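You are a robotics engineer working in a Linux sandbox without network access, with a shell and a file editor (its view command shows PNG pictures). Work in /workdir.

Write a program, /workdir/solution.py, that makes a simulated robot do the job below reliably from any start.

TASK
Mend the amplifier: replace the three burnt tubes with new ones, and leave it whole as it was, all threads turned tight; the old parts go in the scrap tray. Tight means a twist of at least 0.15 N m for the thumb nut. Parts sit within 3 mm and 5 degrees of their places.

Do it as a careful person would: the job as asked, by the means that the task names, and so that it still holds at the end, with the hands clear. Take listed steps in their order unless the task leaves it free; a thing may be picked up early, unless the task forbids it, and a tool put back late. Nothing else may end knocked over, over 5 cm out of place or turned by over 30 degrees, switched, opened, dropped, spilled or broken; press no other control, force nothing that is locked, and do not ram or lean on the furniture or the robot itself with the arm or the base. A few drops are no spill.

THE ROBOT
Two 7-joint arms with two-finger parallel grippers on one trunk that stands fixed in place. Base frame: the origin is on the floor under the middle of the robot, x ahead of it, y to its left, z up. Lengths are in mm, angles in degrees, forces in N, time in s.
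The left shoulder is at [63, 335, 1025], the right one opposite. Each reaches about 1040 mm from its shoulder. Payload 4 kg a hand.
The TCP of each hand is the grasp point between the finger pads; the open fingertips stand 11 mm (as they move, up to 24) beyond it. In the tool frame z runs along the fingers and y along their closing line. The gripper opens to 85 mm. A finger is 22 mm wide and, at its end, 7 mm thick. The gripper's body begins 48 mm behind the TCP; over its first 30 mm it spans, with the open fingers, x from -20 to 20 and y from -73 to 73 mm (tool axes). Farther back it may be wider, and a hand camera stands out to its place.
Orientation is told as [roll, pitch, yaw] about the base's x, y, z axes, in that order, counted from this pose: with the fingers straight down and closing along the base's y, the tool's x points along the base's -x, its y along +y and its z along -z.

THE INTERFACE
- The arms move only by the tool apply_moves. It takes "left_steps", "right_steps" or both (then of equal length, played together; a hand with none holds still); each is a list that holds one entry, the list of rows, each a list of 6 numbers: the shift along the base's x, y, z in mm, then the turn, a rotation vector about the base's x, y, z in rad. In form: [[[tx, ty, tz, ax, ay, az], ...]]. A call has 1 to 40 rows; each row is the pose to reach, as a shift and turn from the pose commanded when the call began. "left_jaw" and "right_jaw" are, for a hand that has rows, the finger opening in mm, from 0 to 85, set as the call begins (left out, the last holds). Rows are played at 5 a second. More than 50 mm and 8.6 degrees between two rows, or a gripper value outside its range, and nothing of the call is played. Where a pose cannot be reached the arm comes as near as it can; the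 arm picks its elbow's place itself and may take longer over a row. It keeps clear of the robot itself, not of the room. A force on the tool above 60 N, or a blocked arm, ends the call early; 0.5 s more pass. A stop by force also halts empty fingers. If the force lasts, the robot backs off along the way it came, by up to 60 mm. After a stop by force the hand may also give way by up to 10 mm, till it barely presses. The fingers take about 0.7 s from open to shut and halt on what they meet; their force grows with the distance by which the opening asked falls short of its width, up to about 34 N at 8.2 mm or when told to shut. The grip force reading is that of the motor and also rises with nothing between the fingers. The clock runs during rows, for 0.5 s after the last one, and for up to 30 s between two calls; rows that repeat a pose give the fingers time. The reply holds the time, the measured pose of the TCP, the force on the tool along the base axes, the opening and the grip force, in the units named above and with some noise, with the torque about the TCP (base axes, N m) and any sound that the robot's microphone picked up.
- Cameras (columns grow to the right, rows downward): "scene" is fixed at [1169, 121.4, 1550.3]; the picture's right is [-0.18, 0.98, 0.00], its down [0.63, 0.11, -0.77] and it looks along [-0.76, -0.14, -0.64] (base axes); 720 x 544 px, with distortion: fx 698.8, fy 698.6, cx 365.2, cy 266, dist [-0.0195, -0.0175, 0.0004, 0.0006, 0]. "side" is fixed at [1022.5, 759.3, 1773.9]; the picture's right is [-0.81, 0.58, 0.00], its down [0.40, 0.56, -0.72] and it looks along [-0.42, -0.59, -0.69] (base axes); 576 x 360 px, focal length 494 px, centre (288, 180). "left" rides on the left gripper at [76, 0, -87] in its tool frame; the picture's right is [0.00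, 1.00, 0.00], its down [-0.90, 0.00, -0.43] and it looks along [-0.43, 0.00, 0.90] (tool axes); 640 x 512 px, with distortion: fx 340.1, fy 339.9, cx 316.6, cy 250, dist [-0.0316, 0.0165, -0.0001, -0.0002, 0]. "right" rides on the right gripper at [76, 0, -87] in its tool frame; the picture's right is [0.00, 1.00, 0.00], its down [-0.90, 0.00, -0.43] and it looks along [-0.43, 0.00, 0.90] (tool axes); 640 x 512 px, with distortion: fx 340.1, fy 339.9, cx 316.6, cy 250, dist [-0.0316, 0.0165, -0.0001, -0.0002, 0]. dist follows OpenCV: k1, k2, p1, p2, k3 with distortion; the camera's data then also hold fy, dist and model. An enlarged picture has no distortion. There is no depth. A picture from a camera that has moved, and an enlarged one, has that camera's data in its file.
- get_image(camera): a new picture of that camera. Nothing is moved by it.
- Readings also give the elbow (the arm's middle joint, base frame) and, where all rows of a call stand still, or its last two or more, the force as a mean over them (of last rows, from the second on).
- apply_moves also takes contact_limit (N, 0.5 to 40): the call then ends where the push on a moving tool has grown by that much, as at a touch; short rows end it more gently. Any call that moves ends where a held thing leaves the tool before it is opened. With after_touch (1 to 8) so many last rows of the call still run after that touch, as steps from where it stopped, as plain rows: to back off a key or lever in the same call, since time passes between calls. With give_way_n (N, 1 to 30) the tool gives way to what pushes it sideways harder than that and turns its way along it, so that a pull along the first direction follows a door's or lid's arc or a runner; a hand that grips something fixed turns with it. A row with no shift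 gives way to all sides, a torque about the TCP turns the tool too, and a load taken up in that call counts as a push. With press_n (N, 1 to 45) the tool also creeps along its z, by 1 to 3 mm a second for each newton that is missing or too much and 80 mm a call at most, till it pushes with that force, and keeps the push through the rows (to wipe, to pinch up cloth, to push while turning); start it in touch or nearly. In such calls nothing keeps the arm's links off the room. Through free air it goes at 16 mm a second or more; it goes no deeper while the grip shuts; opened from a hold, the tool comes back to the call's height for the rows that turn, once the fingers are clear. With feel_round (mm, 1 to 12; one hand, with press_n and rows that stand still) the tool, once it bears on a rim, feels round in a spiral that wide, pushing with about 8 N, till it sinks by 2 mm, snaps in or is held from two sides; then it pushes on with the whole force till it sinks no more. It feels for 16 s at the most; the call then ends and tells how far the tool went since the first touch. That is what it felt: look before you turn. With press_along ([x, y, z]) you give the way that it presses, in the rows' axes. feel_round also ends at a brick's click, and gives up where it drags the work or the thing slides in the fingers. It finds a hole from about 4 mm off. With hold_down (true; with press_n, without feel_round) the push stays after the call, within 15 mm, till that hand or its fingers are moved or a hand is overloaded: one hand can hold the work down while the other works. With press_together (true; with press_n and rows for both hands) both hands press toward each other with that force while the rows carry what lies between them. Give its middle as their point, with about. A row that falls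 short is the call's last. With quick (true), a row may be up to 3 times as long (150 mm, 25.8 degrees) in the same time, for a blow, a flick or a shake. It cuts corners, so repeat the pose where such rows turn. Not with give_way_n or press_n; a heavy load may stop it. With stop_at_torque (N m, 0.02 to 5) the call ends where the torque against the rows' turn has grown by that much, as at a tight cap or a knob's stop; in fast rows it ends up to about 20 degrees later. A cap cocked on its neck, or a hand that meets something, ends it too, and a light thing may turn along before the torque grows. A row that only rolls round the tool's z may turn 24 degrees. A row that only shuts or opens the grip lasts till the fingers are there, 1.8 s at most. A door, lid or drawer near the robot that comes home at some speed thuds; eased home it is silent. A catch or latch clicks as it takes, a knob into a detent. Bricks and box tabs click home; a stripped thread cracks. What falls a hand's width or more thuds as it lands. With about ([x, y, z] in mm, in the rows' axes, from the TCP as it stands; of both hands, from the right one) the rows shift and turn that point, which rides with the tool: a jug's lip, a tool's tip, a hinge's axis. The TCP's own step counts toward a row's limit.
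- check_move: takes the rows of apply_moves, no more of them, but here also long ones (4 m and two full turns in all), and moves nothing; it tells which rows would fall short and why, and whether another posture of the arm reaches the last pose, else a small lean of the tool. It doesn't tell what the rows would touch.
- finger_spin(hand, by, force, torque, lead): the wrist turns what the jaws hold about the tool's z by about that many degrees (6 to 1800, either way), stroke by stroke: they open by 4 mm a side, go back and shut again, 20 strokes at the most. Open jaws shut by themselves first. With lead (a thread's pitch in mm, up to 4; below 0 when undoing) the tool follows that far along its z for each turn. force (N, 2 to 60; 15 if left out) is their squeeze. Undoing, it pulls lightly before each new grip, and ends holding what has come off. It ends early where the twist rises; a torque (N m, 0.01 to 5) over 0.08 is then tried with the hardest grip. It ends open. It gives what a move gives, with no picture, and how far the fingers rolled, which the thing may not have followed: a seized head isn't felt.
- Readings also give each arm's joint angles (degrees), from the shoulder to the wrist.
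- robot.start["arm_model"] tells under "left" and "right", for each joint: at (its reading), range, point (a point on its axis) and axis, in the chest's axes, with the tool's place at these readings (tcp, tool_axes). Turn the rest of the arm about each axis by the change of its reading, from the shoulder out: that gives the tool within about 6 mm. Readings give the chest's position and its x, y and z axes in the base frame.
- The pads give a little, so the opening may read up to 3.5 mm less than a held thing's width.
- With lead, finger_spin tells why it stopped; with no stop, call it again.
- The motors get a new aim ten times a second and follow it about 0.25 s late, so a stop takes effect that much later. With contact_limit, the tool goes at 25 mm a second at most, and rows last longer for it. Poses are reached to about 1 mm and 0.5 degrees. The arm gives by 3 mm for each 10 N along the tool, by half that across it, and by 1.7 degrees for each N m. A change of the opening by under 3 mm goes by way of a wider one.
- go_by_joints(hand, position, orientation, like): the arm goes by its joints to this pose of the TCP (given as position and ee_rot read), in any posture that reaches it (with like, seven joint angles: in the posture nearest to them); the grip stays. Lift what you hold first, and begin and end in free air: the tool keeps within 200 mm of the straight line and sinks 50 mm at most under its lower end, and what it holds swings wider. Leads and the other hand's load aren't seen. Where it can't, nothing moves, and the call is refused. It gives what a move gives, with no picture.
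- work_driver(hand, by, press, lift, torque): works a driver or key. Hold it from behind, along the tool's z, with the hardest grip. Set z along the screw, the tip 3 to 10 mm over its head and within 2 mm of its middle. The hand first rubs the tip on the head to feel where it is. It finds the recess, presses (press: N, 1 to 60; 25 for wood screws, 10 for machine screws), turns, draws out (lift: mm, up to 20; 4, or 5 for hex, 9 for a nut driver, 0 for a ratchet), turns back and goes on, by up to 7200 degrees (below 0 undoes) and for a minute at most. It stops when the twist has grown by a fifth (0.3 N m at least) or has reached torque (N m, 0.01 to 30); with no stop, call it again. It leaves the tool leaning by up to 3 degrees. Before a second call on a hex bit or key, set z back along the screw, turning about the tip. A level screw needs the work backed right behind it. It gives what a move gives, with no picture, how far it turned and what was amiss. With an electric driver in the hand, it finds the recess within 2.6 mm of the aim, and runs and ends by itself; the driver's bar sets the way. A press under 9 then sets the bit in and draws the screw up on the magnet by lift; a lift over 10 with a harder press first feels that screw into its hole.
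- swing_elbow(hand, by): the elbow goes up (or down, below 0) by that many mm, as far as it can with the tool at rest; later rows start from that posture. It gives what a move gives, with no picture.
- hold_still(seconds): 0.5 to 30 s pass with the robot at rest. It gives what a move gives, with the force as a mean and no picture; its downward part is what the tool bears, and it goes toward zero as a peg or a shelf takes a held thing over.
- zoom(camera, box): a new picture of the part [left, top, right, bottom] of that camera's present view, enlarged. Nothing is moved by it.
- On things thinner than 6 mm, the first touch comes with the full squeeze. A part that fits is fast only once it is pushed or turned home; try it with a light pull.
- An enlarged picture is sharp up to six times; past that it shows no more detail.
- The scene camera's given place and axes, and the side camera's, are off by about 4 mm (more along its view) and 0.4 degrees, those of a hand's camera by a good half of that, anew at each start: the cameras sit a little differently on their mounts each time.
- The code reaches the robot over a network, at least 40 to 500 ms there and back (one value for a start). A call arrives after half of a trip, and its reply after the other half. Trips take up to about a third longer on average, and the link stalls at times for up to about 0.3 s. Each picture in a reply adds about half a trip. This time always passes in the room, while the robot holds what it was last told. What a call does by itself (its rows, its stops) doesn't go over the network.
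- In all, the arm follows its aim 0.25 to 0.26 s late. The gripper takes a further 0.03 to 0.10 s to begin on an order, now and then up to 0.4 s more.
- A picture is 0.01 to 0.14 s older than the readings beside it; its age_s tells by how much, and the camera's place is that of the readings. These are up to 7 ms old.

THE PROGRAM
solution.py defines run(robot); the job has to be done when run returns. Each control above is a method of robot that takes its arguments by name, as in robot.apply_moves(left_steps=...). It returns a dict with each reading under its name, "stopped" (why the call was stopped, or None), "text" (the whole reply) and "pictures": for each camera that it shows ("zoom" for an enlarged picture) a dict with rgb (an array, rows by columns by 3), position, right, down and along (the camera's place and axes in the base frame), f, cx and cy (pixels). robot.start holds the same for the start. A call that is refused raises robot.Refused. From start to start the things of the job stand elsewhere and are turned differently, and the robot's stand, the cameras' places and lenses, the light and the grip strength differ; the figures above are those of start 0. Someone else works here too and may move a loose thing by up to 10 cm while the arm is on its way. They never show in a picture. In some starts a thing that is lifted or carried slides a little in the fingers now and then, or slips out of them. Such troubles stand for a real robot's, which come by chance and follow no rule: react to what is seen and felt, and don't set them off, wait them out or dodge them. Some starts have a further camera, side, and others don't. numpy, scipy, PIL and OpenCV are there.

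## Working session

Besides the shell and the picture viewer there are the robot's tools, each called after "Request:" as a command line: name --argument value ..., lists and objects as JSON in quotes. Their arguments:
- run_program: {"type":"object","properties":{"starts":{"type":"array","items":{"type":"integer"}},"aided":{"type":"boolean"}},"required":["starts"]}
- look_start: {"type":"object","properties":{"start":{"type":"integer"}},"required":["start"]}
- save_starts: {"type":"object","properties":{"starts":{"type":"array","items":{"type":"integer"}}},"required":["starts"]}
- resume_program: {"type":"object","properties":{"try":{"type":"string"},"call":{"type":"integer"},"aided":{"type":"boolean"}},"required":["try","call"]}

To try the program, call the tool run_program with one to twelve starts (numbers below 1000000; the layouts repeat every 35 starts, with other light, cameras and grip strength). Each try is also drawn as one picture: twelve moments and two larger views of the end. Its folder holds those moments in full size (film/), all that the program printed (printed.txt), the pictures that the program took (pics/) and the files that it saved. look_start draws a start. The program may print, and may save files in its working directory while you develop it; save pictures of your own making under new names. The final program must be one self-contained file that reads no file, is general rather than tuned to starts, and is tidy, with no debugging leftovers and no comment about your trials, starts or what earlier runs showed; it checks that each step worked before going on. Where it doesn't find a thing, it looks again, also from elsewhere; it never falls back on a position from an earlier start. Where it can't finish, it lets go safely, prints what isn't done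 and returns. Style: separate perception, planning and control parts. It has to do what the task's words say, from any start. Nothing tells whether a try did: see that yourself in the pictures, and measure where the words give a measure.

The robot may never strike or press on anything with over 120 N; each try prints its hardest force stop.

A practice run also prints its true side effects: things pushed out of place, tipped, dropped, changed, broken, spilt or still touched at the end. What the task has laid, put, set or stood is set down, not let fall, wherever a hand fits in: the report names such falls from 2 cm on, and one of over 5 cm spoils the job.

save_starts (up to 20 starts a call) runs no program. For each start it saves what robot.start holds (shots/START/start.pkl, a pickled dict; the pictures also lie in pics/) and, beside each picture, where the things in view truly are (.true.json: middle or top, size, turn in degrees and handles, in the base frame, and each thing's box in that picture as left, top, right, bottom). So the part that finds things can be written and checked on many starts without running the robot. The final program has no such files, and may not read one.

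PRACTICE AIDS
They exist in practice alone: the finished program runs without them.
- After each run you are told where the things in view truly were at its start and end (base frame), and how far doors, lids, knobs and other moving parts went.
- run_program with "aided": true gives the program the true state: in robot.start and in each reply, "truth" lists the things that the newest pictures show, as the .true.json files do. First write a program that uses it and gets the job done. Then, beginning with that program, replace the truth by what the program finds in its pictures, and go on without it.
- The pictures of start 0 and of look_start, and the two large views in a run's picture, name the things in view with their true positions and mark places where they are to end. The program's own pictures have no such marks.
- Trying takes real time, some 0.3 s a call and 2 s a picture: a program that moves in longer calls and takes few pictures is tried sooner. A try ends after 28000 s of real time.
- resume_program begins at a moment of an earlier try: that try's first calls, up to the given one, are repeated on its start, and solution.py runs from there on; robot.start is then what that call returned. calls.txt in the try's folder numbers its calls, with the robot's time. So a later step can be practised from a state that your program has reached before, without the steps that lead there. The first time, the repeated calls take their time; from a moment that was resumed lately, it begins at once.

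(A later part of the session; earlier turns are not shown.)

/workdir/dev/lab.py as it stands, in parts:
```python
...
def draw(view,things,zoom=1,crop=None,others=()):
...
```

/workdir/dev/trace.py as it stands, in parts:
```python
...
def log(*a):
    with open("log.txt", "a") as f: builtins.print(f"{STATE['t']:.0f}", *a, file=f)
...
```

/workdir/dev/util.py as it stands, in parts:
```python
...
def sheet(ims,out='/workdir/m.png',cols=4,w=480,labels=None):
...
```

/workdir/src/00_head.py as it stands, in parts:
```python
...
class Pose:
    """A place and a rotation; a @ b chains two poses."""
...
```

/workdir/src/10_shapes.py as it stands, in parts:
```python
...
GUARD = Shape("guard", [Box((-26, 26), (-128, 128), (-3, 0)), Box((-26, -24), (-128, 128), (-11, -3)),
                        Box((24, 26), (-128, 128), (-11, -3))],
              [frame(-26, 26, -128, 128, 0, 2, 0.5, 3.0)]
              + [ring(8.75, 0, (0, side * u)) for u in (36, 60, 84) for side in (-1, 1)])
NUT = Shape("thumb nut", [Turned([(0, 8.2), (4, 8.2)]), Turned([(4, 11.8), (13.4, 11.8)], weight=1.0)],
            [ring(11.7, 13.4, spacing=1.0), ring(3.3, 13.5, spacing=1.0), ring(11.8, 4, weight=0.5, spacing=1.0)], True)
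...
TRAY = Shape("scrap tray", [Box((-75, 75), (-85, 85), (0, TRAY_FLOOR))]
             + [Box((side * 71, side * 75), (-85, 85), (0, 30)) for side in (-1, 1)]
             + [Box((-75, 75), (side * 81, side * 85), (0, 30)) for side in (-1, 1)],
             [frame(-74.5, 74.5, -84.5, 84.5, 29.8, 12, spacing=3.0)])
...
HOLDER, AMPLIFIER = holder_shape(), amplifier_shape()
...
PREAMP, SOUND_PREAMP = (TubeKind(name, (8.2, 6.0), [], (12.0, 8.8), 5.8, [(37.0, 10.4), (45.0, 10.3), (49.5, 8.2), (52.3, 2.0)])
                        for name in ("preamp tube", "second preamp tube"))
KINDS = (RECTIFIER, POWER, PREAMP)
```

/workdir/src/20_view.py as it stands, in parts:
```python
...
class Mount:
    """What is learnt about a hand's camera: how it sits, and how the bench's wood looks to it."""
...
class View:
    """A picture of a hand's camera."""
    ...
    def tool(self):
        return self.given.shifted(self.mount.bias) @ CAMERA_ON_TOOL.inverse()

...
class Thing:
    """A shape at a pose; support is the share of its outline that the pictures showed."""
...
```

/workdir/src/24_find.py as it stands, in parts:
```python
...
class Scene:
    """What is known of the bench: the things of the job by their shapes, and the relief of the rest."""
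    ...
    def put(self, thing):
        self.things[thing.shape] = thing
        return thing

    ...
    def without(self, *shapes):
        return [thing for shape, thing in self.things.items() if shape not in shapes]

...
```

```bash
cd /workdir && for s in 1 0; do echo == $s; sed -n '9,42p' runs/016_start$s/log.txt | cut -c1-260; done
```

```text
== 1
105 STEP take off the thumb nut
105  plan 3s thumb nut 6 arm1 lean0 c0.0+2.0 jaw42 tilt0
131  confirm#28 <thumb nut [564.2 -14.1 950.6] tilt0 b-0.2 s0.52 ERR[ 0.2 -0.1 -0.4] tilt0> moved [-0.2 -0.1  0. ]
138  at thumb nut left [564.3 -13.5 970.4] [ 23.  48. -30.  52.  22.  84. 134.]
218    finger_spin left ['fingers rolled: -1030.0']  [563.9 -13.7 973.2] 35.5
288    finger_spin left ['fingers rolled: -730.0']  [564.  -13.4 976.2] 35.5
341    finger_spin left ['fingers rolled: -540.0'] it has come off its thread and is still held [564.6 -13.  983.1] 23.5
352  confirm#29 <amplifier [586.5 -14.2 879.9] tilt0 b-0.3 s0.24 ERR[-1.   0.8 -0.1] tilt0> moved [-0.9 -0.1 -0. ]
352 TROUBLE Astray the amplifier is not where it should be ['take_off_nut', 'set_down', 'carry', 'recheck']
381  find#33 16s amplifier <amplifier [587.4 -13.9 879.6] tilt0 b-0.3 s0.20 ERR[-0.1  1.1 -0.4] tilt0> <amplifier [ 728.4 -150.7  879.8] tilt0 b179.5 s0.15 ERR[ 139.9 -135.7   -0.2] tilt0>
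417  find#36 24s amplifier
458  find#39 22s amplifier <amplifier [587.5 -13.5 880. ] tilt0 b-0.2 s0.23 ERR[ 0.   1.5 -0. ] tilt0>
502  find#42 16s amplifier <amplifier [ 686.4 -146.3  879.8] tilt0 b-180.0 s0.15 ERR[  97.9 -131.3   -0.2] tilt0>
538  find#45 25s amplifier
580  find#48 26s amplifier
620  find#51 22s amplifier
620   CHECK right hand would fall short: row 13, 14, 15, 16 (row 13: joint 6, 7 at its end (1 is at the shoulder); short by 33.0 mm and 26.0 degrees; another posture of the arm reaches the last pose)
651 TROUBLE Trouble the right arm refused go_by_joints: it found no way there; nothing moved ['around', 'travel', 'go', 'jump', 'call']
661  inhand#51 <thumb nut [529.4 428.6 885.3] tilt5 b-2.3 s0.51 ERR[-0.6  0.6  0.3] tilt1> foot [ 1.3 -0.1  0.7] ang5.5 prior ERR[0.  0.7 1.1] tilt1
661  over thumb nut left [527.4 430.2 826.6] tilt5 c2.3 jaw42 op23.5 [-34.  36. -36.  91.  24.  60. 171.]
672  lowered [ 0.5 -0.7  1.3]
672  release thumb nut [ 0.4 -0.5  1.3] [-0.2 -0.4 -0.7]
699  find#55 19s amplifier
736  find#58 31s amplifier
775   CHECK right hand would fall short: row 10, 11 (row 10: joint 6, 7 at its end (1 is at the shoulder); short by 7.0 mm and 9.0 degrees; another posture of the arm reaches the last pose)
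791   JUMP right [-84.7  11.9 -81.1  84.4  11.8  93.6 -25.4]
799  find#61 31s amplifier <amplifier [587.5 -15.2 879.9] tilt0 b-0.3 s0.19 ERR[ 0.  -0.2 -0.1] tilt0>
849  find#64 19s amplifier <amplifier [ 728.4 -150.8  879.9] tilt0 b179.4 s0.15 ERR[ 139.9 -135.8   -0.1] tilt0>
887  find#67 30s amplifier <amplifier [577.5 318.2 879.9] tilt0 b-178.6 s0.17 ERR[-11.  333.2  -0.1] tilt0>
934  find#70 19s amplifier
977  find#73 31s amplifier
1030  find#76 31s amplifier
1087  find#79 31s amplifier
1132  find#82 31s amplifier
== 0
103 STEP take off the thumb nut
103  plan 3s thumb nut 6 arm-1 lean0 c0.0+2.2 jaw42 tilt0
141  confirm#28 <thumb nut [601.  -10.3 951. ] tilt0 b4.9 s0.50 ERR[-0.  -0.3  0. ] tilt0> moved [-0.4  0.  -0. ]
148  at thumb nut right [600.8  -9.  969.7] [ 18.  53. -40.  45.  31.  89. 140.]
219    finger_spin right ['fingers rolled: -740.0']  [601.5 -10.  971. ] 35.9
289    finger_spin right ['fingers rolled: -720.0']  [601.3  -8.7 972.4] 35.9
358    finger_spin right ['fingers rolled: -720.0'] it has come off its thread and is still held [602.   -9.7 979.2] 23.9
371  confirm#29 <amplifier [623.9  -8.9 880.3] tilt0 b5.0 s0.23 ERR[-0.6 -0.9  0.3] tilt0> moved [-0.4 -0.6 -0. ]
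371 TROUBLE Astray the amplifier is not where it should be ['take_off_nut', 'set_down', 'carry', 'recheck']
394  find#33 15s amplifier <amplifier [624.4  -8.3 880.2] tilt0 b5.2 s0.21 ERR[-0.1 -0.2  0.2] tilt0>
427  find#36 23s amplifier <amplifier [624.   -7.2 880.2] tilt0 b5.3 s0.18 ERR[-0.5  0.8  0.2] tilt0>
469  find#39 14s amplifier <amplifier [624.3  -8.1 880.3] tilt0 b5.3 s0.21 ERR[-0.2 -0.   0.3] tilt0>
499  find#42 19s amplifier <amplifier [624.6  -8.2 880.5] tilt0 b4.9 s0.23 ERR[ 0.1 -0.1  0.5] tilt0>
540  find#45 15s amplifier <amplifier [624.4  -7.8 880.2] tilt0 b5.4 s0.20 ERR[-0.1  0.2  0.2] tilt0>
575  find#48 21s amplifier
612  find#51 20s amplifier
643  find#54 28s amplifier
686  find#57 28s amplifier
740  find#60 27s amplifier
788  find#63 27s amplifier
837  find#66 27s amplifier <amplifier [ 737.4 -215.5  880.3] tilt0 b180.0 s0.15 ERR[ 111.9 -207.5    0.3] tilt0>
884  find#69 17s amplifier
919  find#72 27s amplifier
968  find#75 27s amplifier
968 TROUBLE Missing the amplifier was not found ['<module>', 'run', 'run', 'attempt', 'make_sure']
968 TROUBLE Trouble the thumb nut cannot be put in its place as it is held ['attempt', 'free_hands', 'put_aside', 'set_down', 'carry']
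968 TROUBLE Trouble the thumb nut cannot be put in its place as it is held ['attempt', 'free_hands', 'put_aside', 'set_down', 'carry']
1010  release thumb nut  [-0.4 -0.6  0.3]
1012    apply_moves right ['heard: thud']  [ 369.6 -431.5  827.3] 37.5
1014 FAILED take off the thumb nut: the amplifier was not found
1014 STEP take the right hand clear
1014 STEP take the left hand clear
1023 END cpu 377.598381314
```

```bash
cd /workdir && for s in 19 34; do echo == $s; sed -n '2,52p' runs/016_start$s/log.txt | cut -c1-260; done
```

```text
== 19
45  calibrate 4 <guard [651.  -51.7 938.9] tilt0 b-6.7 s0.63 ERR[-0.   0.3  0.9] tilt0> [ 0.3  0.  -2.7] [0.04, 0.02, 0.06]
110  calibrate 3 <guard [650.2 -52.4 938.2] tilt0 b-6.8 s0.63 ERR[-0.8 -0.4  0.2] tilt0> [ 0.7  1.3 -4.9] [-0.06, 0.14, -0.07]
110  find#27 2s scrap tray <scrap tray [ 715.4 -331.4  815.5] tilt0 b3.2 s0.62 >
110  find#27 10s tube holder <tube holder [679.3 216.5 813.2] tilt0 b15.3 s0.68 ERR[0.3 0.5 0.2] tilt0>
110  find#27 2s new rectifier tube <new rectifier tube [648.5 346.6 839.8] tilt0 b0.0 s0.61 ERR[0.5 0.6 0.8] tilt0>
110  find#27 1s new power tube <new power tube [659.2 153.9 851.7] tilt0 b-0.0 s0.59 ERR[0.2 0.9 0.7] tilt0>
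110  find#27 1s new preamp tube <new preamp tube [794.6 206.2 826.7] tilt0 b0.0 s0.52 ERR[0.6 0.2 0.7] tilt0>
110 STEP take off the thumb nut
110  plan 2s thumb nut 6 arm-1 lean0 c0.0+3.8 jaw42 tilt0
141  confirm#27 <thumb nut [650.7 -51.6 951.1] tilt0 b-6.7 s0.50 ERR[-0.3  0.4  0.1] tilt0> moved [-0.3  0.   0. ]
149  at thumb nut right [650.4 -50.9 971. ] [ 28.  54.  10.  35.  -8.  92. 151.]
221    finger_spin right ['fingers rolled: -730.0']  [650.6 -52.7 972.2] 36.0
294    finger_spin right ['fingers rolled: -720.0']  [650.7 -52.  974.1] 36.0
363    finger_spin right ['fingers rolled: -730.0'] it has come off its thread and is still held [650.8 -52.4 981.2] 24.1
377  confirm#28 <amplifier [673.4 -55.1 880.4] tilt0 b-6.7 s0.28 ERR[-0.1 -0.1  0.4] tilt0> moved [-0.4 -0.7 -0. ]
377  inhand#29 <thumb nut [716.6 -57.5 888.8] tilt9 b-172.6 s0.39 ERR[ 0.6  0.5 -0.2] tilt4> foot [1.1 0.1 0.1] ang5.2 prior ERR[ 0.   0.6 -0.2] tilt4
377 TROUBLE Trouble the thumb nut cannot be put in its place as it is held ['attempt', 'take_off_nut', 'set_down', 'carry']
377 TROUBLE Trouble the thumb nut cannot be put in its place as it is held ['attempt', 'free_hands', 'put_aside', 'set_down', 'carry']
377 TROUBLE Trouble the thumb nut cannot be put in its place as it is held ['attempt', 'free_hands', 'put_aside', 'set_down', 'carry']
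384  release thumb nut  [ 0.7 -0.3  0.7]
401  find#33 1s thumb nut <thumb nut [716.4 -57.8 857.7] tilt0 b0.0 s0.59 ERR[ 0.4  0.2 -0.3] tilt0>
401  plan 0s thumb nut 6 None
401 TROUBLE Trouble no way was found to take hold of the thumb nut ['attempt', 'take_off_nut', 'set_down', 'carry']
401  plan 0s thumb nut 6 None
401 TROUBLE Trouble no way was found to take hold of the thumb nut ['attempt', 'take_off_nut', 'set_down', 'carry']
401  plan 0s thumb nut 6 None
401 TROUBLE Trouble no way was found to take hold of the thumb nut ['attempt', 'take_off_nut', 'set_down', 'carry']
401  plan 0s thumb nut 6 None
401 TROUBLE Trouble no way was found to take hold of the thumb nut ['attempt', 'take_off_nut', 'set_down', 'carry']
401  plan 0s thumb nut 6 None
401 TROUBLE Trouble no way was found to take hold of the thumb nut ['attempt', 'take_off_nut', 'set_down', 'carry']
401 FAILED take off the thumb nut: no way was found to take hold of the thumb nut
401 STEP take the right hand clear
408 STEP take the left hand clear
408 END cpu 30.398778861999997
== 34
44  calibrate 4 <guard [620.1  -6.6 939.3] tilt0 b-8.5 s0.61 ERR[-0.9 -0.6  1.3] tilt0> [ 1.9 -0.9  0.7] [0.15, -0.02, 0.01]
114  calibrate 4 <guard [621.   -5.6 938.6] tilt0 b-8.5 s0.63 ERR[-0.   0.4  0.6] tilt0> [ 0.5 -0.1 -7.7] [-0.1, 0.16, -0.02]
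114  find#28 2s scrap tray <scrap tray [ 611.7 -275.1  815.7] tilt0 b-4.6 s0.55 >
114  find#28 10s tube holder <tube holder [627.8 266.7 813.6] tilt0 b-17.5 s0.70 ERR[-0.2 -0.3  0.6] tilt0>
114  find#28 8s new rectifier tube <new rectifier tube [697.  196.5 816.4] tilt93 b-178.8 s0.40 ERR[-1.  -0.5  0.4] tilt92>
114  find#28 7s new power tube <new power tube [729.2 267.1 814.8] tilt92 b-27.5 s0.50 ERR[-0.8 -0.9  0.8] tilt93>
114  find#28 1s new preamp tube <new preamp tube [678.6 391.2 827. ] tilt0 b-0.0 s0.52 ERR[-0.4 -0.8  1. ] tilt0>
114 STEP take off the thumb nut
114  plan 3s thumb nut 6 arm-1 lean0 c0.0+3.2 jaw42 tilt0
153  confirm#28 <thumb nut [620.1  -6.9 951.5] tilt0 b-8.5 s0.52 ERR[-0.9 -0.9  0.5] tilt0> moved [-0.  -0.3  0. ]
161  at thumb nut right [619.7  -7.2 971. ] [ 21.  55. -32.  37.  26.  92. 131.]
232    finger_spin right ['fingers rolled: -750.0']  [620.6  -5.7 974.2] 36.0
303    finger_spin right ['fingers rolled: -720.0']  [620.4  -6.  977. ] 36.9
375    finger_spin right ['fingers rolled: -720.0']  [621.8  -5.3 980.1] 36.2
442    finger_spin right ['fingers rolled: -421.0']  [619.   -5.8 977.5] 36.2
532    finger_spin right ['fingers rolled: -488.0']  [620.3  -5.6 978.9] 36.2
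550    finger_spin right ['fingers rolled: -230.0'] it has come off its thread and is still held [620.7  -5.8 983.3] 23.0
565  confirm#29 <amplifier [642.1 -10.5 880.8] tilt0 b-8.5 s0.30 ERR[-1.4 -0.6  0.8] tilt0> moved [-0.8 -0.5  0. ]
565  inhand#30 <thumb nut [684.  -17.1 889.9] tilt7 b-179.3 s0.42 ERR[ 0.  -1.1  1.9] tilt2> foot [2.1 0.  1.3] ang5.2 prior ERR[-1.5 -0.9  3.2] tilt2
569  confirm#31 <amplifier [642.2 -10.3 880.8] tilt0 b-8.5 s0.30 ERR[-1.3 -0.4  0.8] tilt0> moved [ 0.1  0.2 -0. ]
569  inhand#32 <thumb nut [683.  -17.1 890.4] tilt6 b-178.5 s0.44 ERR[-0.  -1.1  1.4] tilt1> foot [ 0.2 -0.  -0.1] ang0.5 prior ERR[-0.1 -1.1  1.4] tilt1
569  over thumb nut right [681.3 -16.2 878.9] tilt1 c5.5 jaw33 op23.0 [ 26.  64.  -3.  25.   2.  90. -36.]
580  lowered [0.  0.2 0.8]
580  release thumb nut [0.3 0.2 0.8] [0.7 0.4 0.2]
583 STEP take off the guard
583  plan 0s guard 5 arm-1 lean15 c0.0+0.1 jaw70 tilt15
587  confirm#33 <guard [620.   -6.7 939.2] tilt0 b-8.6 s0.50 ERR[-1.  -0.7  1.2] tilt0> moved [ 0.5  0.2 -0. ]
595  at guard right [619.5  -9.  948.5] [ 13.  47. -25.  60.   6.  67.  50.]
602  confirm#34 <amplifier [642.3  -9.9 880.8] tilt0 b-7.9 s0.27 ERR[-1.2  0.1  0.8] tilt0> moved [0.  0.2 0. ]
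602  inhand#35 <guard [685.8 -37.7 928.4] tilt0 b-8.7 s0.54 ERR[-0.2 -0.7  0.4] tilt0> foot [0.4 0.  0.2] ang0.3 prior ERR[-0.2 -1.1  0.6] tilt0
602  over guard right [687.  -39.  905.5] tilt15 c0.6 jaw70 op52.2 [ 11.  55. -24.  44.   7.  75.  56.]
612  lowered [ 0.5 -1.5  7.3]
613 TROUBLE Trouble the guard did not come down where it should ['run', 'run', 'attempt', 'take_off_guard', 'set_down']
613 TROUBLE Trouble the guard cannot be put in its place as it is held ['attempt', 'free_hands', 'put_aside', 'set_down', 'carry']
618  release guard  [ 0.4  0.6 -1.8]
637  find#39 4s guard <guard [683.2 -38.5 903.6] tilt0 b-8.3 s0.22 ERR[-2.8 -2.5  5.6] tilt10>
661  find#42 7s guard <guard [ 845.  -165.4  806.3] tilt0 b-0.2 s0.26 ERR[ 159.  -129.4  -91.7] tilt10> <guard [685.7 -38.9 903.7] tilt0 b-8.9 s0.15 ERR[-0.3 -2.9  5.7] tilt10>
683  find#45 4s guard <guard [ 796.4 -183.2  806.3] tilt0 b0.5 s0.20 ERR[ 110.4 -147.2  -91.7] tilt10> <guard [ 845.4 -187.   806.2] tilt0 b-0.1 s0.19 ERR[ 159.4 -151.   -91.8] tilt10>
702  find#48 3s guard <guard [ 669.2 -158.1  903.7] tilt0 b-6.3 s0.17 ERR[ -16.8 -122.1    5.7] tilt10>
716  find#51 6s guard <guard [ 795.4 -184.9  806.3] tilt0 b0.1 s0.21 ERR[ 109.4 -148.9  -91.7] tilt10> <guard [ 844.6 -186.7  806.2] tilt0 b0.1 s0.19 ERR[ 158.6 -150.7  -91.8] tilt10>
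738  find#54 3s guard <guard [ 844.  -185.8  806.3] tilt0 b-0.2 s0.22 ERR[ 158.  -149.8  -91.7] tilt10> <guard [ 796.9 -182.9  806.3] tilt0 b0.2 s0.22 ERR[ 110.9 -146.9  -91.7] tilt10>
754  find#57 3s guard <guard [ 845.5 -187.1  806.3] tilt0 b-0.1 s0.20 ERR[ 159.5 -151.1  -91.7] tilt10> <guard [ 793.6 -185.1  810.2] tilt0 b0.0 s0.18 ERR[ 107.6 -149.1  -87.8] tilt10>
780  find#60 6s guard <guard [684.1 -32.2 903.7] tilt0 b-8.0 s0.33 ERR[-1.9  3.8  5.7] tilt10> <guard [ 799.9 -154.9  806.2] tilt0 b8.4 s0.19 ERR[ 113.9 -118.9  -91.8] tilt10>
804  find#63 5s guard <guard [683.4 -35.1 903.6] tilt0 b-7.9 s0.25 ERR[-2.6  0.9  5.6] tilt10>
831  find#66 4s guard <guard [ 844.  -185.9  806.2] tilt0 b-0.3 s0.20 ERR[ 158.  -149.9  -91.8] tilt10> <guard [ 790.8 -159.3  810.1] tilt0 b0.2 s0.15 ERR[ 104.8 -123.3  -87.9] tilt10>
860  find#69 7s guard <guard [682.2 -39.8 903.7] tilt0 b-7.2 s0.36 ERR[-3.8 -3.8  5.7] tilt10>
882  find#72 5s guard <guard [684.6 -37.6 903.7] tilt0 b-8.8 s0.16 ERR[-1.4 -1.6  5.7] tilt10>
909  find#75 6s guard <guard [683.9 -36.6 903.7] tilt0 b-8.1 s0.36 ERR[-2.1 -0.6  5.7] tilt10>
929  find#78 4s guard <guard [683.7 -34.  903.6] tilt0 b-7.7 s0.25 ERR[-2.3  2.   5.6] tilt10> <guard [ 763.6 -126.   903.6] tilt0 b-0.0 s0.21 ERR[ 77.6 -90.    5.6] tilt10>
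957  find#81 6s guard <guard [ 795.  -184.2  806.3] tilt0 b0.6 s0.25 ERR[ 109.  -148.2  -91.7] tilt10> <guard [ 844.5 -186.   806.2] tilt0 b0.1 s0.19 ERR[ 158.5 -150.   -91.8] tilt10>
980  find#84 4s guard <guard [ 844.2 -186.9  806.1] tilt0 b-0.7 s0.20 ERR[ 158.2 -150.9  -91.9] tilt10> <guard [ 795.6 -184.6  806.2] tilt0 b-0.9 s0.20 ERR[ 109.6 -148.6  -91.8] tilt10>
```

```bash
cd /workdir && cat >> dev/lab.py <<'E'
SHAPES={s.name:s for s in [GUARD,NUT,TRAY,HOLDER,AMPLIFIER,SOUND_PREAMP.new]+[k.new for k in KINDS]+[k.burnt for k in KINDS]}
def unpk(t): return Thing(SHAPES[t[0]],Pose(t[1],t[2]),t[3])
class Run:
    def __init__(s,d):
        s.d=d if d.startswith('/') else '/workdir/runs/'+d
        s.L,m=pickle.load(open(s.d+'/log.pkl','rb')); s.M={}
        for h,(p,R,b,w) in m.items():
            s.M[h]=Mount(); s.M[h].error=Pose(p,R); s.M[h].bias=b; s.M[h].wood=w
    def view(s,i):
        p=dict(s.L[i]); p['rgb']=cv2.imdecode(p['png'],1); v=View(p,s.M[p['hand']],p['opening']); v.pic=p; return v
    def scene(s,i):
        sc=Scene(s.L[i]['level'])
        for t in s.L[i]['scene']: sc.put(unpk(t))
        return sc
    def load(s,i):
        l=s.L[i]['load']
        return l and Thing(SHAPES[l[0]],s.view(i).tool@Pose(l[1],l[2]))
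    def tagged(s,*w): return [i for i,p in enumerate(s.L) if all(x in p['tag'] for x in w)]
E
cat > dev/t2.py <<'E'
exec(open('/workdir/dev/lab.py').read())
ims=[]
for d,i in [('016_start1',29),('016_start34',34),('016_start1',30),('016_start0',31)]:
    r=Run(d); v=r.view(i); sc=r.scene(i); l=r.load(i)
    ims.append(draw(v,[sc[AMPLIFIER]],2,others=sc.without(AMPLIFIER)+([l] if l else [])))
sheet(ims,cols=2,w=960)
E
python dev/t2.py; grep -n -E "CHECK|JUMP|refused" runs/016_start34/log.txt | cut -c1-250
```

```text
55:1032   CHECK right hand would fall short: row 8, 9, 10, 11, 12, 13 (row 8: joint 7 at its end (1 is at the shoulder); short by 6.0 mm and 14.0 degrees; another posture of the arm reaches the last pose)
56:1038 TROUBLE Trouble the right arm refused go_by_joints: it found no way there; nothing moved ['around', 'travel', 'go', 'jump', 'call']
57:1048   CHECK right hand would fall short: row 3, 4, 5, 6, 7, 8, 9 (row 3: joint 7 at its end (1 is at the shoulder); short by 14.0 mm and 19.0 degrees; another posture of the arm reaches the last pose)
58:1054 TROUBLE Trouble the right arm refused go_by_joints: it found no way there; nothing moved ['around', 'travel', 'go', 'jump', 'call']
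59:1066   CHECK right hand would fall short: row 3, 4, 5, 6, 7, 8, 9 (row 3: joint 7 at its end (1 is at the shoulder); short by 14.0 mm and 19.0 degrees; another posture of the arm reaches the last pose)
60:1072 TROUBLE Trouble the right arm refused go_by_joints: it found no way there; nothing moved ['around', 'travel', 'go', 'jump', 'call']
61:1083   CHECK right hand would fall short: row 3, 4, 5, 6, 7, 8, 9 (row 3: joint 7 at its end (1 is at the shoulder); short by 14.0 mm and 19.0 degrees; another posture of the arm reaches the last pose)
62:1102   JUMP right [ -83.3   11.3  -79.1   84.2   11.3   93.7 -114.7]
65:1148   CHECK right hand would fall short: row 5, 6, 7, 8, 9, 10, 11 (row 5: joint 7 at its end (1 is at the shoulder); short by 0.0 mm and 4.0 degrees; another posture of the arm reaches the last pose)
66:1154 TROUBLE Trouble the right arm refused go_by_joints: it found no way there; nothing moved ['around', 'travel', 'go', 'jump', 'call']
67:1164   CHECK right hand would fall short: row 3, 4, 5, 6, 7, 8, 9 (row 3: joint 7 at its end (1 is at the shoulder); short by 14.0 mm and 19.0 degrees; another posture of the arm reaches the last pose)
68:1170 TROUBLE Trouble the right arm refused go_by_joints: it found no way there; nothing moved ['around', 'travel', 'go', 'jump', 'call']
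69:1170 FAILED take off the guard: the right arm refused go_by_joints: it found no way there; nothing moved
71:1181   CHECK right hand would fall short: row 3, 4, 5, 6, 7, 8, 9 (row 3: joint 7 at its end (1 is at the shoulder); short by 14.0 mm and 19.0 degrees; another posture of the arm reaches the last pose)
72:1200   JUMP right [ -83.6   11.2  -78.8   84.3   10.9   93.5 -114.3]
76:1267   CHECK right hand would fall short: row 3, 4, 5, 6, 7 (row 3: joint 7 at its end (1 is at the shoulder); short by 21.0 mm and 25.0 degrees; another posture of the arm reaches the last pose)
77:1273 TROUBLE Trouble the right arm refused go_by_joints: it found no way there; nothing moved ['around', 'travel', 'go', 'jump', 'call']
78:1284   CHECK right hand would fall short: row 3, 4, 5, 6, 7, 8, 9 (row 3: joint 7 at its end (1 is at the shoulder); short by 14.0 mm and 19.0 degrees; another posture of the arm reaches the last pose)
79:1289 TROUBLE Trouble the right arm refused go_by_joints: it found no way there; nothing moved ['around', 'travel', 'go', 'jump', 'call']
80:1301   CHECK right hand would fall short: row 3, 4, 5, 6, 7, 8, 9 (row 3: joint 7 at its end (1 is at the shoulder); short by 14.0 mm and 19.0 degrees; another posture of the arm reaches the last pose)
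81:1306 TROUBLE Trouble the right arm refused go_by_joints: it found no way there; nothing moved ['around', 'travel', 'go', 'jump', 'call']
82:1318   CHECK right hand would fall short: row 3, 4, 5, 6, 7, 8, 9 (row 3: joint 7 at its end (1 is at the shoulder); short by 14.0 mm and 19.0 degrees; another posture of the arm reaches the last pose)
83:1340   JUMP right [ -83.5   10.9  -78.7   84.4   10.9   93.5 -114. ]
86:1388   CHECK right hand would fall short: row 6, 7, 8, 9, 10, 11 (row 6: joint 7 at its end (1 is at the shoulder); short by 6.0 mm and 26.0 degrees; another posture of the arm reaches the last pose)
87:1394 TROUBLE Trouble the right arm refused go_by_joints: it found no way there; nothing moved ['around', 'travel', 'go', 'jump', 'call']
88:1404   CHECK right hand would fall short: row 3, 4, 5, 6, 7, 8, 9 (row 3: joint 7 at its end (1 is at the shoulder); short by 14.0 mm and 19.0 degrees; another posture of the arm reaches the last pose)
89:1410 TROUBLE Trouble the right arm refused go_by_joints: it found no way there; nothing moved ['around', 'travel', 'go', 'jump', 'call']
90:1421   CHECK right hand would fall short: row 3, 4, 5, 6, 7, 8, 9 (row 3: joint 7 at its end (1 is at the shoulder); short by 14.0 mm and 19.0 degrees; another posture of the arm reaches the last pose)
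91:1426 TROUBLE Trouble the right arm refused go_by_joints: it found no way there; nothing moved ['around', 'travel', 'go', 'jump', 'call']
92:1426 FAILED put the guard back: the right arm refused go_by_joints: it found no way there; nothing moved
```

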